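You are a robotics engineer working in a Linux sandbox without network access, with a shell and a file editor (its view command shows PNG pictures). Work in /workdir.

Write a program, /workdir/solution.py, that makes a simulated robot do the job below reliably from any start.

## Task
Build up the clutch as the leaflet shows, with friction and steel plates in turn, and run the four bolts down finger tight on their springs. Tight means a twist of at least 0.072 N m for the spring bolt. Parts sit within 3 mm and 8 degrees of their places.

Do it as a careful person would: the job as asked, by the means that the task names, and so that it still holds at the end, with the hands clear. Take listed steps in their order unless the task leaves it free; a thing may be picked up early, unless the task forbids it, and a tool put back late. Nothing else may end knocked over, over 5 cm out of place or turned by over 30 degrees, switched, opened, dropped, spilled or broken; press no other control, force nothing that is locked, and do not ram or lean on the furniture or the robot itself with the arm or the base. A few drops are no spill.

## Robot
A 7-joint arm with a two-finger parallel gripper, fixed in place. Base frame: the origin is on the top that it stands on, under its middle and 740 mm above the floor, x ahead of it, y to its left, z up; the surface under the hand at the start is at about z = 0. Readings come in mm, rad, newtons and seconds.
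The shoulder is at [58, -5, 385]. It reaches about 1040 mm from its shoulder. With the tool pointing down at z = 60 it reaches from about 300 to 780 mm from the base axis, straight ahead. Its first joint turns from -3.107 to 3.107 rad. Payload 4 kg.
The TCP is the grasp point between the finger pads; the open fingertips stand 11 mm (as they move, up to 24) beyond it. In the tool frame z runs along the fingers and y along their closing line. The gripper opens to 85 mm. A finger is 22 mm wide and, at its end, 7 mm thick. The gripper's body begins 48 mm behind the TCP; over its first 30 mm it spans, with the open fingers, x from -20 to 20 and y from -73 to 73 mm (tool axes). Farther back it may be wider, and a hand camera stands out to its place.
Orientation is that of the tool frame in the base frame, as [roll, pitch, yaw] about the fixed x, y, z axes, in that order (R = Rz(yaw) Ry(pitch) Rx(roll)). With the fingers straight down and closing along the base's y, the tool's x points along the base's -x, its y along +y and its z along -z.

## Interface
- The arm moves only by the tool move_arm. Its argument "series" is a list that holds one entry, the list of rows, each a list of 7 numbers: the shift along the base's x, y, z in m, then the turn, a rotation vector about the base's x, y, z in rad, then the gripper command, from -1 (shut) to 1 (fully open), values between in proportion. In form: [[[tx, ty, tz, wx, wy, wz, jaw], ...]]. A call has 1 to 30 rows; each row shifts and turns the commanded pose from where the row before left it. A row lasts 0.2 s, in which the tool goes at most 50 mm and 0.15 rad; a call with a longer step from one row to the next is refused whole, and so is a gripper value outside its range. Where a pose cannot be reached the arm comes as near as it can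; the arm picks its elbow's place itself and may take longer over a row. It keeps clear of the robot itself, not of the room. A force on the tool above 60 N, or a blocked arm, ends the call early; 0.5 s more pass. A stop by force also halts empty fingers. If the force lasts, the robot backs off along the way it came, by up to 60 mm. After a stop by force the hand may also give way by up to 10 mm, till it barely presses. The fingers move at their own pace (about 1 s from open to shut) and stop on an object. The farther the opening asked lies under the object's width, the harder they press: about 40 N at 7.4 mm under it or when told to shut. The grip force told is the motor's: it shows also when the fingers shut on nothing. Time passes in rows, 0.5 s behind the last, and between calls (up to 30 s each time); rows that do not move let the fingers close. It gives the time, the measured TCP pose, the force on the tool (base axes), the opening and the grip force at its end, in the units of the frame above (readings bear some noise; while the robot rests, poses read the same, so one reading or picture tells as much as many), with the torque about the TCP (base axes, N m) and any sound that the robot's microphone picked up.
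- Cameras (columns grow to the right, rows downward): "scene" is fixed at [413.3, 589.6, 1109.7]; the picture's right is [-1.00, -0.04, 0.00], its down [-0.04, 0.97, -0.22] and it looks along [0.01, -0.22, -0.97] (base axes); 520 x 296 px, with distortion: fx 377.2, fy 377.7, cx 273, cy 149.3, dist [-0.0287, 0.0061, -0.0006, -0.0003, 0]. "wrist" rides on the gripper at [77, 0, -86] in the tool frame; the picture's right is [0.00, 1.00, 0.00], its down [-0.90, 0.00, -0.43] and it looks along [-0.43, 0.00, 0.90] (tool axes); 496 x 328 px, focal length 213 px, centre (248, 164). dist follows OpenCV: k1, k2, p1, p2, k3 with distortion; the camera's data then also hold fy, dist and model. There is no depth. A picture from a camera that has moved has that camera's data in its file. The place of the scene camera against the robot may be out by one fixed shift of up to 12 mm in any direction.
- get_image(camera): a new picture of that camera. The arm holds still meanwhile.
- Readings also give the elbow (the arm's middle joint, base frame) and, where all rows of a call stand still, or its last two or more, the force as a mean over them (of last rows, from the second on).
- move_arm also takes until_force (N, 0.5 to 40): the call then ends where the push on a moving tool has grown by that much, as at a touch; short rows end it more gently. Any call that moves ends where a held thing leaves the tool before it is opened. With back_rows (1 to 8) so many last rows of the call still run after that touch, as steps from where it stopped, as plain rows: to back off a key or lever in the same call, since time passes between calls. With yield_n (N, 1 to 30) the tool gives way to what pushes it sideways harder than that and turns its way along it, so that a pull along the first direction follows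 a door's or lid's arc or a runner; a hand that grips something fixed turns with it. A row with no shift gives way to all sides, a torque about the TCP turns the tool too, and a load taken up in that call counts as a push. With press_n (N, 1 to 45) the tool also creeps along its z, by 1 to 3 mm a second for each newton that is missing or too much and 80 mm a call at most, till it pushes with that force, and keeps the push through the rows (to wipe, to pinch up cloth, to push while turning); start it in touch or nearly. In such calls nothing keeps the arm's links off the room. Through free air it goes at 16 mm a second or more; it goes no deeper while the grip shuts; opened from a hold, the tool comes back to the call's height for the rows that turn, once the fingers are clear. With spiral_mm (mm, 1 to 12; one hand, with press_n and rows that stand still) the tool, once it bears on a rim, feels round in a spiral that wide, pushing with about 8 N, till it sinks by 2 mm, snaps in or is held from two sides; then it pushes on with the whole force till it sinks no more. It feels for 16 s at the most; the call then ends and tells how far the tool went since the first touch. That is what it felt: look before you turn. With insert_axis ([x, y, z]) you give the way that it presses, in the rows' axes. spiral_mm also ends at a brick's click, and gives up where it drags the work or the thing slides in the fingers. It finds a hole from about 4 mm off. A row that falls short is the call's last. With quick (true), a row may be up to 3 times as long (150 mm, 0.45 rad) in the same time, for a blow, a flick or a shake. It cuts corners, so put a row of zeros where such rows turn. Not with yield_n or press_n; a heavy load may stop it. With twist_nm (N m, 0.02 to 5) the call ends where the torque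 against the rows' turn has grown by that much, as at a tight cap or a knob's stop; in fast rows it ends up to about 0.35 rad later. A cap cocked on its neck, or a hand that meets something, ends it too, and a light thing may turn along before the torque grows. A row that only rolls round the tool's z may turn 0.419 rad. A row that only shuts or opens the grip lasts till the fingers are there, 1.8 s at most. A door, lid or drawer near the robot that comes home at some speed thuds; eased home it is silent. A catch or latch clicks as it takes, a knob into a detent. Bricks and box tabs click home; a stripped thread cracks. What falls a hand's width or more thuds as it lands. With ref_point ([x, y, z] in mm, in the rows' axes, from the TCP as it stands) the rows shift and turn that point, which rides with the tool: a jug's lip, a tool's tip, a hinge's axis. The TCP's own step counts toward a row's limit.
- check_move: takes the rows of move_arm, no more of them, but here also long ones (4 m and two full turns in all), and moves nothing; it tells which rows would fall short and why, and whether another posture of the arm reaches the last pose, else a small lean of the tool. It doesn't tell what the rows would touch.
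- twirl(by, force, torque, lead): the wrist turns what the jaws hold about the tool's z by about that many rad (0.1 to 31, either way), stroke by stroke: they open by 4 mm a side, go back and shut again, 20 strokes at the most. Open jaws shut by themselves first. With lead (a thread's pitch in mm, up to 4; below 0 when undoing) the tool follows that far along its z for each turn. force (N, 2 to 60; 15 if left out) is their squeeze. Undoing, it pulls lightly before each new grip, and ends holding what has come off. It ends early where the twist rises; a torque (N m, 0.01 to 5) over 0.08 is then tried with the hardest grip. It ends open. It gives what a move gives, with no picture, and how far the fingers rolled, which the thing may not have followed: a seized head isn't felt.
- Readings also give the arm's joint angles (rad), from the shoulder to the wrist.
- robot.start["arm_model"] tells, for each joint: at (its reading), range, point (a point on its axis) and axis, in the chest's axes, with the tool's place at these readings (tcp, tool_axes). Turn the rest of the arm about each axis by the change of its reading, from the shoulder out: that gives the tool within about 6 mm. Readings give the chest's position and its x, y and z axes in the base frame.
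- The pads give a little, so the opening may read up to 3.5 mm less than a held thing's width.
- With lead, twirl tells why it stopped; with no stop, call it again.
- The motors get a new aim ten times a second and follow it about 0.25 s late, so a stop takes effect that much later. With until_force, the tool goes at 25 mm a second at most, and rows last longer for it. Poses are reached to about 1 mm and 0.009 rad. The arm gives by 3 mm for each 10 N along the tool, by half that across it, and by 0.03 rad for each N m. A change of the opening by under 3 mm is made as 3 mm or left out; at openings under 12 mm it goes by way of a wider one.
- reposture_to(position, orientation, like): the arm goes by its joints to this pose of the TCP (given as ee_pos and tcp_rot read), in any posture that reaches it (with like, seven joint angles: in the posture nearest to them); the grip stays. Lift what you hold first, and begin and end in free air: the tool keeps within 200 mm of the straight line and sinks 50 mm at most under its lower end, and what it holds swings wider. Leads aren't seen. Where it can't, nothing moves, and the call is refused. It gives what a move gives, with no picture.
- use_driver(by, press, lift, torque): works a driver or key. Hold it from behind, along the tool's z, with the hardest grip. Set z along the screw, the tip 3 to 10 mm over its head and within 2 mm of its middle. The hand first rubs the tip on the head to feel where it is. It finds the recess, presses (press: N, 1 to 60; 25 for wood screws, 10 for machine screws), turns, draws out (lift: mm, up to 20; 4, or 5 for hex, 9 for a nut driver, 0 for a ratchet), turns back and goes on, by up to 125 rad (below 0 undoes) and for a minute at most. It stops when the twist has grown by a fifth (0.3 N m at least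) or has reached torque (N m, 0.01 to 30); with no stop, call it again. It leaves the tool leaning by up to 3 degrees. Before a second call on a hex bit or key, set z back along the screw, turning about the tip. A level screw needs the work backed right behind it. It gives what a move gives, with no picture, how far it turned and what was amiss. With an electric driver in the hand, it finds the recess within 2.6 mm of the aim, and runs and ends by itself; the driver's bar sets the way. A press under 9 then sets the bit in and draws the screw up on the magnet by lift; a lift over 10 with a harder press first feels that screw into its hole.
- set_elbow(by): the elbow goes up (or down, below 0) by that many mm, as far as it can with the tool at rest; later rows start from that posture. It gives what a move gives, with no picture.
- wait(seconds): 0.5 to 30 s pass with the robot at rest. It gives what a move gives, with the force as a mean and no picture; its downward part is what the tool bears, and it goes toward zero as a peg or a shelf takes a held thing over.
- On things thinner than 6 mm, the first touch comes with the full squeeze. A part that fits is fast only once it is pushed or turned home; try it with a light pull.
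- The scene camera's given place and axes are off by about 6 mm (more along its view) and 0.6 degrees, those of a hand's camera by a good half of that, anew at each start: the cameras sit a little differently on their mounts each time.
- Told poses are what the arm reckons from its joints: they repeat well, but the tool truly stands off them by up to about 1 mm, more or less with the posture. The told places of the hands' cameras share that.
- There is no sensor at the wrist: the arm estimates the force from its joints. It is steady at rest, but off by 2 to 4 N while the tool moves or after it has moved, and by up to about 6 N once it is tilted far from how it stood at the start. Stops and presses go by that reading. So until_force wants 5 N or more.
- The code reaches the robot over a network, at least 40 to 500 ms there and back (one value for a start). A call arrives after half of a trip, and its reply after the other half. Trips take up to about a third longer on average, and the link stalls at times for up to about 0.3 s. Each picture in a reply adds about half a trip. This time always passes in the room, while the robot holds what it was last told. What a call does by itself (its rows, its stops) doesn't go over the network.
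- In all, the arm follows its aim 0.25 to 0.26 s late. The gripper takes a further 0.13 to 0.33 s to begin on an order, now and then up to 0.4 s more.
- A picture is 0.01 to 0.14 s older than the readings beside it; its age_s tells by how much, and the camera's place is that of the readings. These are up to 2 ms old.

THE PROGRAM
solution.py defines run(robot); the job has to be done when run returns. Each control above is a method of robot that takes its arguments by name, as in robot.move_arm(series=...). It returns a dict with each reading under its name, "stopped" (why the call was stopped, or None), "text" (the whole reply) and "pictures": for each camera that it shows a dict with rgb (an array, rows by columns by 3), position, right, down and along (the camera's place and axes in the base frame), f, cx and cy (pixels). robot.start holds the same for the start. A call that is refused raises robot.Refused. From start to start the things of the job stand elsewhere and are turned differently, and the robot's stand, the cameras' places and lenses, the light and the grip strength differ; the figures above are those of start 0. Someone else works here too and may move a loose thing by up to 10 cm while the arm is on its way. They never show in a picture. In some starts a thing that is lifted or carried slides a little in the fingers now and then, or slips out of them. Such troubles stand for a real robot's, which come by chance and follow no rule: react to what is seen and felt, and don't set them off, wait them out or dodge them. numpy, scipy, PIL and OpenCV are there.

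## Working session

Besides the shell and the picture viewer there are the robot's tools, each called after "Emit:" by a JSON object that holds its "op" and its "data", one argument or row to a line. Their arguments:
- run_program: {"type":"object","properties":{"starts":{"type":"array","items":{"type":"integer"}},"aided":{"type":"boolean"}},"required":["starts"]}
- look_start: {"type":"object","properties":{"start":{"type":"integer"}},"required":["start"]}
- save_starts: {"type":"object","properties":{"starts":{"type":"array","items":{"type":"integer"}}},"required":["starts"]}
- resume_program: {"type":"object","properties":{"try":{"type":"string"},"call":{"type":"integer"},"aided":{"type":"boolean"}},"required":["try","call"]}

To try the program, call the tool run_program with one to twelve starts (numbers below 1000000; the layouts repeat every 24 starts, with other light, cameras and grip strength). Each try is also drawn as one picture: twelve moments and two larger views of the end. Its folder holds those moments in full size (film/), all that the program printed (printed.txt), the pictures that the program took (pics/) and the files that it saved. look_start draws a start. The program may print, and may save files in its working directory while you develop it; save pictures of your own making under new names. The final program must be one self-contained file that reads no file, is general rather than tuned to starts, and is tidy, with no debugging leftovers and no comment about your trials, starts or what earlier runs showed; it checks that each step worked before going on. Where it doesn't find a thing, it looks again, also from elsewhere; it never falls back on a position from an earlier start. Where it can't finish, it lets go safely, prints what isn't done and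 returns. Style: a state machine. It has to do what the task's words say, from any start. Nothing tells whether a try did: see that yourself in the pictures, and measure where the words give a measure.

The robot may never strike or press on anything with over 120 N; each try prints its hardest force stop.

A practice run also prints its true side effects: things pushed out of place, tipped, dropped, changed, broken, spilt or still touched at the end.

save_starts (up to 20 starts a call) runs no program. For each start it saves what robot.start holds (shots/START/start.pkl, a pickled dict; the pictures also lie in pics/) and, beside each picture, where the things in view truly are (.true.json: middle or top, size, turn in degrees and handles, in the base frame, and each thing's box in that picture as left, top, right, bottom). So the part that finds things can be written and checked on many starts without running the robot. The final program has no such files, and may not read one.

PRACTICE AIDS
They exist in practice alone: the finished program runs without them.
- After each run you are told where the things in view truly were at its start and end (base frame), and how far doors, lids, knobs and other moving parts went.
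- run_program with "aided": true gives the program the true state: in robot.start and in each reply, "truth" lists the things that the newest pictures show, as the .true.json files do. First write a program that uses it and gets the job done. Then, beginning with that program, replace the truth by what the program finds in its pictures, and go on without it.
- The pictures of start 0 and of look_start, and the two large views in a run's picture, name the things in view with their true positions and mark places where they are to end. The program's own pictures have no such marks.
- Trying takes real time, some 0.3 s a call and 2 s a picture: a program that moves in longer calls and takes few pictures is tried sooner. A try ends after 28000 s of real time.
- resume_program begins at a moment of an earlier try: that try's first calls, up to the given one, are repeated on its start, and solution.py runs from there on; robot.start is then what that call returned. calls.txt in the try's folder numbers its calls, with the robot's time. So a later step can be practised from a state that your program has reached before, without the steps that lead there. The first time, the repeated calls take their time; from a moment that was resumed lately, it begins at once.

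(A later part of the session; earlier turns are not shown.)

```bash
cd /workdir && cat src/e_parts.py src/h_plan.py
```

```text
# ---------------------------------------------------------------------------------------------
# The loose parts: their shapes and colours, and how they are found in pictures
# ---------------------------------------------------------------------------------------------

def greyish(picture):
    return ramp(picture.warm, 0.12, 0.24) * ramp(picture.warm, 0.62, 0.48)


def brownish(picture):
    return ramp(picture.warm, 0.4, 0.6) * ramp(picture.red, 0.85, 0.7)


def bluish(picture):
    return ramp(picture.warm, -0.1, -0.32)


def with_glare(picture, share):
    """Adds to a colour's share the small washed-out spots that border on it."""
    count, spots, stats, _ = cv2.connectedComponentsWithStats(np.uint8(picture.smooth[..., 0] > 235))
    rim = cv2.dilate(share, np.ones((5, 5))) > 0.5
    own = (np.bincount(spots[rim], minlength=count) > 0.1 * stats[:, 4]) & (stats[:, 4] < 1200)
    return np.maximum(share, own[spots] & (spots > 0))


def brassy(picture):
    share = np.maximum(ramp(picture.yellow - 1.3 * picture.red, 0.06, 0.26),
                       ramp(picture.yellow, 0.6, 0.75) * ramp(picture.red, 0.5, 0.42))
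    share *= ramp(picture.yellow, 0.15, 0.35)
    shine = ramp(picture.bright, 0.5, 0.8) * ramp(picture.yellow, 0.2, 0.3)
    return with_glare(picture, np.maximum(share, shine * (cv2.dilate(share, np.ones((3, 3))) > 0.5)))


def coppery(picture):
    share = ramp(picture.yellow - 0.2 * picture.red, 0.14, 0.34) * ramp(picture.red, 0.2, 0.42)
    return with_glare(picture, share * ramp(picture.yellow - 1.3 * picture.red, 0.25, 0.1))


def grey_or_red(picture):
    return np.maximum(greyish(picture), ramp(picture.red - picture.yellow, 0.03, 0.12))


def off_mat(picture):
    return np.maximum(ramp(np.abs(picture.warm), 0.12, 0.26), ramp(picture.red, 0.1, 0.2))


@dataclass(eq=False)
class Kind:
    """A kind of part. All are turned about their own z; drums are (radius, low, high[, bore])."""
    name: str
    count: int
    drums: list
    colour: callable
    rests: tuple = (0,)                      # the tilts, in degrees, at which it lies still
    circles: Outline = None                  # edges that are the same at any turn about z
    marks: Outline = None                    # edges that show the turn
    repeats: int = 1                         # how often they repeat round z

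    @property
    def radius(self):
        return max(drum[0] for drum in self.drums)

    @property
    def middle(self):
        return UP * (self.drums[0][1] + self.drums[-1][2]) / 2

    @property
    def outline(self):
        return self.circles if self.marks is None else self.circles + self.marks

    def pieces(self, sunk=False):
        """Convex pieces for its patch of colour, which is a little smaller than the part.

        The foot of a part that is sunk in a hole is left out.
        """
        ends = self.drums[0][1] + 1.0, self.drums[-1][2] - 0.5
        return [Tube(NO_SHIFT, radius - 0.6, *np.clip((low, high), *ends)).pieces()[0]
                for radius, low, high in (self.drums[1:] if sunk else self.drums)]

    def points(self):
        return np.vstack([piece for solid in self.solids(NO_SHIFT) for piece in solid.pieces()])

    def resting(self, place, R, floor):
        """Its pose with its origin over a place when it rests on a level floor."""
        return Pose(vec(*place[:2], floor - (self.points() @ R[2]).min()), R)

    def solids(self, pose):
        return [Tube(pose, *drum) for drum in self.drums]

    def own_hiders(self, pose):
        return [Tube(pose, 16, 7, 17)] if self is PRESSURE else []


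def tab(inner, outer, half, z):
    return (stroke((inner, -half, z), (outer, -half, z), 3) + stroke((outer, half, z), (inner, half, z), 3)
            + stroke((outer, -half, z), (outer, half, z), 4))


FRICTION = Kind("friction plate", 4, [(55.8, 0, 3, 45), (61.7, 0, 3, 55)], brownish,
                circles=arc(45.9, 3, 64), repeats=8,
                marks=(tab(56.5, 62.2, 6.1, 2.3) + arc(55.85, 3, 6, 0.14, PI / 4 - 0.14)).repeated(8))
STEEL = Kind("steel plate", 3, [(55.5, 0, 2, 42)], greyish,
             circles=arc(55.5, 2, 72, wall=2), repeats=12,
             marks=(arc(44.6, 2, 3, -0.09, 0.09, -2) + arc(42, 2, 3, 0.15, PI / 6 - 0.15, -2)
                    + stroke((42.4, 5, 2), (43.8, 5, 2), 1)
                    + stroke((42.4, -5, 2), (43.8, -5, 2), 1)).repeated(12))
PRESSURE = Kind("pressure plate", 1, [(55, 0, 6.3), (16.6, 6.3, 18.3)], greyish,
                circles=arc(55, 6.3, 72, wall=6.3) + arc(16.6, 18.3, 24) + arc(13.3, 18.3, 24),
                marks=arc(6.1, 5.5, 16, centre=POSTS[0][:2]).repeated(4), repeats=4)
BEARING = Kind("release bearing", 1, [(13, 0, 8)], grey_or_red,
               circles=arc(13, 8, 32, wall=8) + arc(10.64, 8, 32) + arc(7.23, 8, 24) + arc(4.9, 8, 16))
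PIN = Kind("lifter pin", 1, [(4.2, 0, 14.5), (7.5, 14.5, 23)], coppery, rests=(0, 77, 90, 180))
SPRING = Kind("spring", 4, [(8.5, 0, 27)], bluish, rests=(0, 90))
BOLT = Kind("bolt", 4, [(2.8, -13, 0), (9.5, 0, 1.2), (6.6, 1.2, 10)], brassy, rests=(0, 61, 110, 180))
RINGS = (FRICTION, STEEL)
PLATES = RINGS + (PRESSURE,)
KINDS = PLATES + (BEARING, SPRING, BOLT, PIN)


@dataclass(eq=False)
class Part:
    kind: Kind
    pose: Pose
    measured: bool = False                   # False while only its middle is roughly known
    guessed: bool = False                    # True from a search until a close look has found it
    fitted: bool = False
    tight: bool = False
    failures: int = 0
    shunned: list = field(default_factory=list)      # turns of the tool whose grips have failed

    @property
    def middle(self):
        return self.pose(self.kind.middle)

    def sits_at(self, pose):
        """Whether a pose found for it is the one that it should have. A bolt's height is free."""
        return (pose is not None and flat_distance(pose(self.kind.middle), self.middle) < 3
                and pose.tilt < (0.06 if self.kind in PLATES else 0.14)
                and (self.kind is BOLT or -3 < pose.p[2] - self.pose.p[2] < 2.4))

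    def solids(self):
        if self.measured or self.kind in PLATES:
            return self.kind.solids(self.pose)
        return [Tube(Pose(self.middle), 13, -13, 13)]


def spot_plates(kind, pictures, centre, half):
    """Scores and middles of what looks like plates of a kind."""
    def template(x, y):
        r = np.hypot(x, y)
        if kind is PRESSURE:
            return [(r < 52, 1.0), ((r > 60) & (r < 72), -1.0)]
        return [((r > 46) & (r < 54), 1.0), ((r > 25) & (r < 39), -0.7), ((r > 62) & (r < 72), -0.5)]

    found = []
    for height in (3, 14):
        grid = Grid(centre, half, 2.5, height + kind.middle[2])
        found += grid.matches(grid.mosaic(pictures, kind.colour)[0], template, 75, [0], 8, 30)
    return [(score, pose.p) for score, pose in found]


def spot_seal(pictures, centre, half, floor):
    """Scores and middles of what looks like the bearing's red seal between its grey races."""
    def template(x, y):
        r = np.hypot(x, y)
        return [((r > 7.6) & (r < 10.3), 3.0), ((r > 4.5) & (r < 6.8), -1.5), ((r > 11) & (r < 13.5), -1.5)]

    grid = Grid(centre, half, 1.0, floor + 8)
    redness, _ = grid.mosaic(pictures, lambda picture: np.clip(picture.red, 0, 0.8))
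    return [(score, pose.p - 4 * UP) for score, pose in grid.matches(redness, template, 14, [0], 2, 20)]


def spot_small(kind, pictures, hiders, heights):
    """Scores and middles of lone patches of a kind's colour that the pictures agree on."""
    shares = [cv2.GaussianBlur(kind.colour(picture) * picture.free, (0, 0), 1.0) for picture in pictures]
    circle = heading(np.arange(12) * PI / 6)[:, :2]

    def scores(picture, share, places):
        size = picture.focal[0] * (kind.radius + 1) / np.maximum(picture.camera.local(places)[:, 2], 50)
        inner, outer = (sample(share, picture.project(places)[:, None] + k * size[:, None, None] * circle)
                        for k in (0.55, 2.1))
        return inner.mean(1) - 0.5 * (outer.mean(1) + outer.max(1))

    places = []
    for picture, share in zip(pictures, shares):
        rays = picture.rays(np.argwhere(share > 0.3)[:, ::-1])
        rays = rays[rays[:, 2] < -0.35]
        on_table = picture.camera.p + rays * ((15 - picture.camera.p[2]) / rays[:, 2:])
        score = scores(picture, share, on_table)
        for k in strongest(score, on_table, 20, 30, least=0.12):
            places += [picture.camera.p + rays[k] * (z - picture.camera.p[2]) / rays[k, 2] for z in heights]
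    if not places:
        return []
    places, total, weight = np.array(places), 0.0, 0.15
    for picture, share in zip(pictures, shares):
        trust = picture.sees(places, hiders) * np.minimum(
            1, (350 / np.linalg.norm(places - picture.camera.p, axis=1)) ** 3)
        total, weight = total + trust * scores(picture, share, places), weight + trust
    return list(zip(total / weight - 0.001 * places[:, 2], places))


def strongest(scores, places, apart, count, least):
    """The indices of the best scores whose places lie apart."""
    scores, found = np.array(scores, float), []
    while len(found) < count and len(scores) and scores.max() > least:
        found.append(int(scores.argmax()))
        scores[flat_distance(places, places[found[-1]]) < apart] = -9
    return found


def sweep_plate(kind, pictures, place, solids, count):
    """Rough poses, the likeliest first, of a plate that may lie aslant or high up near a place."""
    cell, rim, layers = 3.0, 20, 44
    ticks = cell * np.arange(-58, 59)
    heights = cell * np.arange(layers)
    cells = np.stack(np.meshgrid(place[0] + ticks, place[1] + ticks, heights, indexing="ij"), -1)
    views = [(picture.project(cells).astype(np.float32), *picture.edge_planes()) for picture in pictures]
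    weight = np.float32(30 * (clearance(solids, cells[..., None, :], table=False) > 1.5))
    colour = sum(sample(kind.colour(picture) * picture.free, view[0])
                 for picture, view in zip(pictures, views))

    @functools.cache
    def edges_along(way):
        total = 0
        for uv, plain, normal in views:
            match = plain * ramp(np.abs(normal @ unit(np.float32(way))), 0.35, 0.15)
            total = total + sample(cv2.blur(cv2.dilate(match, np.ones((3, 3))), (3, 3)), uv)
        return np.uint8(weight * total)

    top = kind.drums[0][2]
    edges = arc(55.6, 0, 40) + (arc(kind.drums[0][3] + 1, 0, 32) if kind in RINGS else arc(15, 12, 12))
    face, colour, found = arc(50, 0, 24).points, np.uint8(weight * colour), []
    for lean in (vec(x + y % 2 / 2, 0.87 * y, 0) * 0.15 for x in range(-9, 9) for y in range(-9, 10)):
        R, low = rot(lean), int(np.ceil(56 * np.sin(np.linalg.norm(lean)) / cell))
        if np.linalg.norm(lean) > 1.15:
            continue
        ways = np.round(3 * edges.tangents @ R.T * np.sign(edges.tangents @ R[0] + 1e-9)[:, None])
        score = np.zeros(np.subtract(cells.shape[:3], (2 * rim, 2 * rim, 2 * max(low, 4))), np.uint16)
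        corners = np.round(np.vstack([edges.points, face]) @ R.T / cell + (rim, rim, low)).astype(int)
        for volume, corner in zip([*map(edges_along, map(tuple, ways))] + [colour] * len(face), corners):
            score += volume[tuple(map(slice, corner, corner + score.shape))]
        for _ in range(3):
            k = np.array(np.unravel_index(score.argmax(), score.shape))
            found.append((int(score.max()), Pose(cells[tuple(k + (rim, rim, low))] - top * R[:, 2], R)))
            score[tuple(map(slice, np.maximum(k - 4, 0), k + 5))] = 0
    poses = []
    for _, pose in sorted(found, key=lambda item: -item[0]):
        if all(np.linalg.norm(pose.offset_from(other) * [1, 1, 1, 50, 50, 0]) > 13 for other in poses):
            poses.append(pose)
    return poses[:count]


def trim_flat(kind, pictures, pose, hiders, loose=1):
    """Moves a flat part onto its edges from a rough pose; returns the pose and the share that fits."""
    lean = 0.12 * loose * (kind is not BEARING)
    pose, _ = fit_outline(pictures, kind.circles, pose, freedoms((6, 6, 6 * loose, lean, lean, 0)),
                          (7, 5, 4, 3, 2) if lean else (2,), lambda _: hiders)
    if kind.marks is not None:
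        poses = [pose.turned(turn) for turn in np.arange(-PI / kind.repeats, PI / kind.repeats, 0.015)]
        pose = poses[scan_outline(pictures, kind.marks, poses, lambda _: hiders).argmax()]
    free = freedoms((4, 4, 4 * loose, lean, lean, 0.06 * (kind is not BEARING)))
    return fit_outline(pictures, kind.outline, pose, free, (2.5, 2, 1.5, 1.5),
                       lambda at: hiders + kind.own_hiders(at))


def fit_edges(kind, pictures, middle, hiders, floors=()):
    """The pose of a flat part near a place and the share of its edges that fit.

    Lying level on one of the floors, given by their heights, counts as the likelier pose.
    """
    height, fits = middle[2] - kind.middle[2], []
    starts = [(height + rise, 1) for rise in (0, -5, 5)] + [(z, 0) for z in floors if abs(z - height) < 10]
    for z, loose in starts:
        pose = slide_outline(pictures, kind.circles, level(*middle[:2], z), 9, 1.5, lambda _: hiders)
        pose, share = trim_flat(kind, pictures, pose, hiders, loose)
        fits.append((share - 0.1 * loose, pose, share))
    return max(fits, key=lambda fit: fit[0])[1:]


def fit_small(kind, pictures, middle, hiders, alike, floors):
    """The pose of a small part near a place and how well its silhouette fits.

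    It is set down on one of the floors, given by their heights, if it is near enough to one.
    Where two ways of lying fit about as well, two pictures are not taken to be enough.
    """
    patches = [Patch(picture, middle, 19, kind.colour, hiders, alike) for picture in pictures]
    fits = []
    for tilt in np.radians(kind.rests):
        lying, sunk = 0.1 < tilt < 3, kind is BOLT and tilt == 0
        pieces = kind.pieces(sunk)
        centre = UP * (3 if sunk else 1) if kind is BOLT else kind.middle
        turns = [rot_z(yaw) @ rot_y(tilt) for yaw in np.arange(0, 2 * PI if lying else 0.1, PI / 9)]
        poses = sorted((Pose(middle - R @ centre, R) for R in turns),
                       key=lambda pose: -sum(patch.overlap(pieces, pose) for patch in patches))
        for pose in poses[:1] + [other for other in poses if other.axis @ poses[0].axis < 0.4][:1]:
            pose, quality = fit_silhouette(patches, pieces, pose, freedoms((6, 6, 6, 0, 0, 0.6 * lying)))
            lowest = pose.p[2] if sunk else pose(kind.points())[:, 2].min()
            gap = min((floor - lowest for floor in floors if floor > 15 or not sunk), key=abs, default=99)
            if abs(gap) < 3:
                pose, quality = fit_silhouette(patches, pieces, pose.shifted(gap * UP),
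                                               freedoms((4, 4, 0, 0, 0, 0.3 * lying)))
            fits.append((pose, quality - 0.08 * (abs(gap) >= 3)))
    pose, quality = max(fits, key=lambda fit: fit[1])
    doubtful = any(other.axis @ pose.axis < 0.85 and score > quality - 0.05 for other, score in fits)
    if kind is PIN:                          # a wooden rail looks much like it, but runs on beyond it
        quality -= 0.06 + 1.5 * np.mean([patch.spill(kind.pieces(), pose) for patch in patches])
    return pose, 0.0 if doubtful and len(pictures) < 3 and kind is not SPRING else quality


def refit(kind, pictures, pose, free, hiders, alike, sunk=False):
    """A part's pose trimmed to some pictures, and how well it fits."""
    if kind.circles is None:
        patches = [Patch(picture, pose(kind.middle), 19, kind.colour, hiders, alike) for picture in pictures]
        return fit_silhouette(patches, kind.pieces(sunk), pose, free)
    return fit_outline(pictures, kind.outline, pose, free, (5, 4, 3, 2, 1.5),
                       lambda at: hiders + kind.own_hiders(at))


def face_colour(kind, pictures, pose, hiders):
    """How much of the visible outer face of a plate at a pose is of the plate's colour."""
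    face = pose(np.vstack([radius * heading(np.arange(60) * PI / 30) for radius in (48, 52)])
                + kind.drums[0][2] * UP)
    shares = np.concatenate([picture.at(kind.colour(picture), face)[picture.sees(face, hiders)]
                             for picture in pictures])
    return float(shares.sum() / max(len(shares), 10))


# ---------------------------------------------------------------------------------------------
# Planning how a part is held and where it is let go
# ---------------------------------------------------------------------------------------------

MOST_LEAN = np.radians(51)
HOVER = 36.0                                 # the hand stops this far above a grip to look
LET_GO = 4.0                                 # the jaws open by this much to let go
ROLLS = (0.0, 0.17, 0.3)


@dataclass
class Pinch:
    """A place to hold a part: the pads close along the y of a frame given in the part's own."""
    frame: Pose
    width: float
    depth: float                             # how far the fingertips should reach past its origin
    cost: float = 0.0
    sure: bool = True                        # False if the part may turn as the jaws shut


def wall_pinch(radius, angle, z, width, cost=0.0, roll=0.0):
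    """A pinch across a ring's wall. With a roll the hand leans out, which lets the arm reach farther."""
    frame = Pose(radius * heading(angle) + z * UP, rot_z(angle - PI / 2) @ rot(vec(-roll, 0, 0)))
    return Pinch(frame, width * np.cos(roll) + 2 * z * np.sin(roll), 7.5, cost + 4 * roll)


def rough_pinches(part):
    """Pinches across a small part from any side, to lift it out of a tight place."""
    points, pinches = part.pose(part.kind.points()), []
    for yaw in TURNS[:1 if abs(part.pose.axis[2]) > 0.97 else 12]:
        across = Pose(part.middle, rot_z(yaw)).local(points)
        low, high = across.min(0), across.max(0)
        frame = Pose(part.middle, rot_z(yaw)) @ Pose((low + high) / 2)
        pinches.append(Pinch(part.pose.inverse @ frame, high[1] - low[1], 7.0, sure=False))
    return pinches


HEAD_PINCH = Pinch(level(0, 0, 5.2), 11.0, 3.2)
PINCHES = {
    FRICTION: [wall_pinch(*wall, roll) for roll in ROLLS
               for wall in ((49.7, PI / 8, 1.5, 11.7, 0.0), (52.6, 0.0, 1.5, 17.5, 0.5))],
    STEEL: [wall_pinch(48.5, PI / 12, 1.0, 14.0, 0.1)]
    + [wall_pinch(48.0, 0.0, 1.0, 14.5, 0.0, roll) for roll in ROLLS],
    PRESSURE: [Pinch(level(0, 0, 14.5), 33.2, 5.0)],
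    BEARING: [Pinch(level(0, 0, 6.0), 26.0, 3.0)],
    PIN: [Pinch(level(0, 0, 18.8), 15.0, 5.0), Pinch(level(0, 0, 5.0), 8.4, 5.0, 0.5)],
    SPRING: [Pinch(level(0, 0, 19.0), 17.0, 7.0)],
    BOLT: [Pinch(level(0, 0, 0.6), 19.0, 7.0)],
}


@dataclass
class Target:
    """Where a part may be put, as poses that are all as good, and what that asks of the grip."""
    name: str
    poses: list
    drop: float                              # how far above it the part may be let go
    top: float                               # the height of the things round it
    lean: float = MOST_LEAN
    pinches: list = None
    snug: bool = False                       # whether it may have to be felt for
    press: float = 0.0                       # how far the hand aims beyond it, to be sure of a touch
    fall: float = 0.0                        # how far the part slides on by itself


@dataclass
class Grip:
    pinch: Pinch
    hold: Pose                               # the tool in the part's frame
    start: Pose                              # the part, turned about its z to suit the hold
    gape: float                              # the opening before the jaws shut


def way_up(R):
    """The way that a tool comes down and leaves: as upright as it can be along its pads."""
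    return unit(UP - R[:, 1] * R[2, 1])


def lean_of(R):
    """How far the fingers point away from straight down."""
    return np.arccos(np.clip(-R[..., 2, 2], -1, 1))


class Planner:
    """Finds the cheapest way to take a part and put it on a target."""

    def __init__(self, arm, bench, part, clutter=()):
        self.arm, self.part = arm, part
        self.solids = bench.obstacles(part) + list(clutter)
        self.reach_costs = {}
        self.work = 0                        # tool poses that have been tried against the solids

    def reach_cost(self, tool):
        """How awkward it is for the arm to come down to a pose; infinite if it cannot."""
        key = tuple(np.round(np.r_[tool.p / 12, 40 * tool.R[:, 1:].ravel()]))
        if key not in self.reach_costs:
            cost, near = np.inf, self.arm.joints
            above = self.arm.choose(tool.shifted((HOVER + 12) * way_up(tool.R)), self.solids, near)
            if above:
                below = self.arm.choose(tool, self.solids, above[1])
                if below and np.abs(below[1] - above[1]).max() < 0.7:
                    cost = 0.4 * (above[0] + below[0])
            self.reach_costs[key] = cost
        return self.reach_costs[key]

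    def gaps(self, tools, openings, rise=0.0, extra=()):
        """For each tool pose, the least gap round the fingers and that round the rest of the hand."""
        p, R = np.array([tool.p for tool in tools]) + rise * UP, np.array([tool.R for tool in tools])
        self.work += len(tools) + 4
        tips, balls = p + 10 * R[:, :, 2], hand_balls(openings[-1])
        fingers = np.vstack([finger_points(round(opening)) for opening in openings])
        near = [solid for solid in self.solids + list(extra) if solid.distance(tips).min() < 55]
        body = clearance(self.solids, p[:, None] + np.einsum("nij,kj->nki", R, balls[:, :3]), balls[:, 3])
        return clearance(near, p[:, None] + np.einsum("nij,kj->nki", R, fingers)), body

    def cheapest(self, tools, costs):
        """The least total cost among the tool poses, with its index."""
        best = np.inf, None
        for k in np.argsort(costs):
            if costs[k] >= best[0]:
                break
            best = min(best, (costs[k] + self.reach_cost(tools[k]), k), key=lambda item: item[0])
        return best

    def best_grip(self, pinch, hold):
        """The cost and the grip that suit a hold best."""
        kind, pose = self.part.kind, self.part.pose
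        turns = (np.arange(kind.repeats) * 2 * PI / kind.repeats if kind.marks is not None
                 else TURNS if abs(pose.axis[2]) > 0.97 else [0.0])
        starts = [start for start in map(pose.turned, turns)
                  if np.linalg.norm(start(hold((0, 0, -WRIST))) - SHOULDER) < UPPER_ARM + FOREARM - 7]
        tools, best = [start @ hold for start in starts], (np.inf, None)
        for spare, penalty in ((10, 0.0), (6, 0.5), (3.5, 1.5))[:2 if pinch.sure else 3]:
            if best[0] <= penalty or not starts:
                break
            openings = (pinch.width + 2, pinch.width + spare)
            fingers, body = self.gaps(tools, openings)
            costs = np.where((fingers > 0.5) & (body > 3), penalty, np.inf)
            if np.isfinite(costs).any():
                aside, _ = self.gaps(tools, openings, 4.0)
                costs += 0.3 * np.maximum(0, 4 - aside) + 0.04 * np.maximum(0, 15 - body)
                costs += [sum(angle_between(tool.R, R) < 0.5 for R in self.part.shunned) for tool in tools]
                if kind in PLATES:
                    costs += [3 * max(0, lean_of(tool.R) - lean_of(hold.R) - 0.15) ** 2 for tool in tools]
                cost, k = self.cheapest(tools, costs)
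                if cost < best[0]:
                    best = cost, Grip(pinch, hold, starts[k], pinch.width + spare)
        return best

    def rises(self, pinch, hold, goals, drop):
        """For each goal, how far above it the hand is clear enough to let go."""
        tools = [goal @ hold for goal in goals]
        openings = (pinch.width, pinch.width + LET_GO)
        rises, open_ones = np.full(len(tools), np.inf), np.arange(len(tools))
        rise = 0.0
        while rise <= drop and len(open_ones):
            fingers, body = self.gaps([tools[k] for k in open_ones], openings, rise)
            short = np.maximum(1.0 - fingers, 5.0 - body)
            rises[open_ones[short <= 0]] = rise
            open_ones = open_ones[short > 0]
            rise += max(0.5, short[short > 0].min(initial=99))
        return rises

    def best_goal(self, pinch, hold, target):
        """The cost, and the pose on the target with the height above it, that suit a hold best."""
        goals = [goal for goal in target.poses if lean_of(goal.R @ hold.R) < target.lean + 0.02]
        if not goals:
            return np.inf, None
        rises = self.rises(pinch, hold, goals, target.drop)
        if not np.isfinite(rises).any():
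            return np.inf, None
        tools = [(goal @ hold).shifted(min(rise, target.drop) * UP) for goal, rise in zip(goals, rises)]
        _, body = self.gaps(tools, (pinch.width,))
        cost, k = self.cheapest(tools, 0.06 * rises + 0.04 * np.maximum(0, 15 - body))
        return cost, None if k is None else (goals[k], rises[k])

    def holds(self, target):
        """Pinches with tool poses in the part's frame, each with a cost, the cheapest first."""
        kind, pose, found = self.part.kind, self.part.pose, []
        goals = np.array([goal.R for goal in target.poses])
        own = kind.solids(NO_SHIFT)[:1 if kind in PLATES else 3]
        for pinch, lean, flip in itertools.product(target.pinches or PINCHES[kind],
                                                   np.radians(np.arange(-50, 51, 5)), (0, PI)):
            if not pinch.sure and round(np.degrees(lean)) % 15:
                continue
            upward = pose.R[2] @ pinch.frame.R
            slope = np.arctan2(upward[0], upward[2]) if upward[2] < 0.97 and kind not in PLATES else 0.0
            R = pinch.frame.R @ rot_y(lean + slope) @ tool_down(flip)
            last = lean_of(goals @ R).min()
            if last > target.lean + 0.01:
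                continue
            depths = [*np.arange(pinch.depth, 1, -1.5)] + [pinch.frame.p[2] - 0.6] * (kind in RINGS)
            asides = (0, -4, 4, -7, 7) if abs(lean) > 0.25 and kind not in PLATES else (0,)
            asides = asides if pinch.sure else (0, -4, 4, -7, 7, -9.5, 9.5)
            for depth, aside in itertools.product(depths, asides):
                hold = Pose(pinch.frame.p + R @ (aside, 0, depth - finger_reach(pinch.width)), R)
                fingers = finger_points(round(pinch.width + 6))
                if not pinch.sure or clearance(own, hold(fingers), table=False) > 0.3:
                    cost = pinch.cost + lean ** 2 + last ** 2 + 0.3 * abs(lean) + 0.07 * abs(aside)
                    cost += 4 * (1 / depth - 1 / pinch.depth) + 0.06 * (pinch.depth - depth)
                    found.append((cost, pinch, hold))
        if found and abs(pose.axis[2]) <= 0.97 and kind not in PLATES:
            tips = pose([hold(finger_points(round(pinch.width + 3))[:42]) for _, pinch, hold in found])
            near = [solid for solid in self.solids if solid.distance(tips[:, 0]).min() < 45]
            found = list(itertools.compress(found, clearance(near, tips) > 0.3))
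        return sorted(found, key=lambda item: item[0])

    def plan(self, target):
        """The best grip for putting the part on a target, or None."""
        best, self.work = (np.inf, None), 0
        for cost, pinch, hold in self.holds(target):
            if cost + 0.4 >= best[0] or self.work > (30000 if best[1] is None else 6000):
                break
            taking, grip = self.best_grip(pinch, hold)
            if cost + taking < best[0]:
                total = cost + taking + self.best_goal(pinch, hold, target)[0]
                best = min(best, (total, grip), key=lambda item: item[0])
        return best[1]
```

```bash
cd /workdir && cp solution.py final_039.py && md5sum solution.py
```

```text
8ab01a39817db67ac3388da3f6433295  solution.py
```

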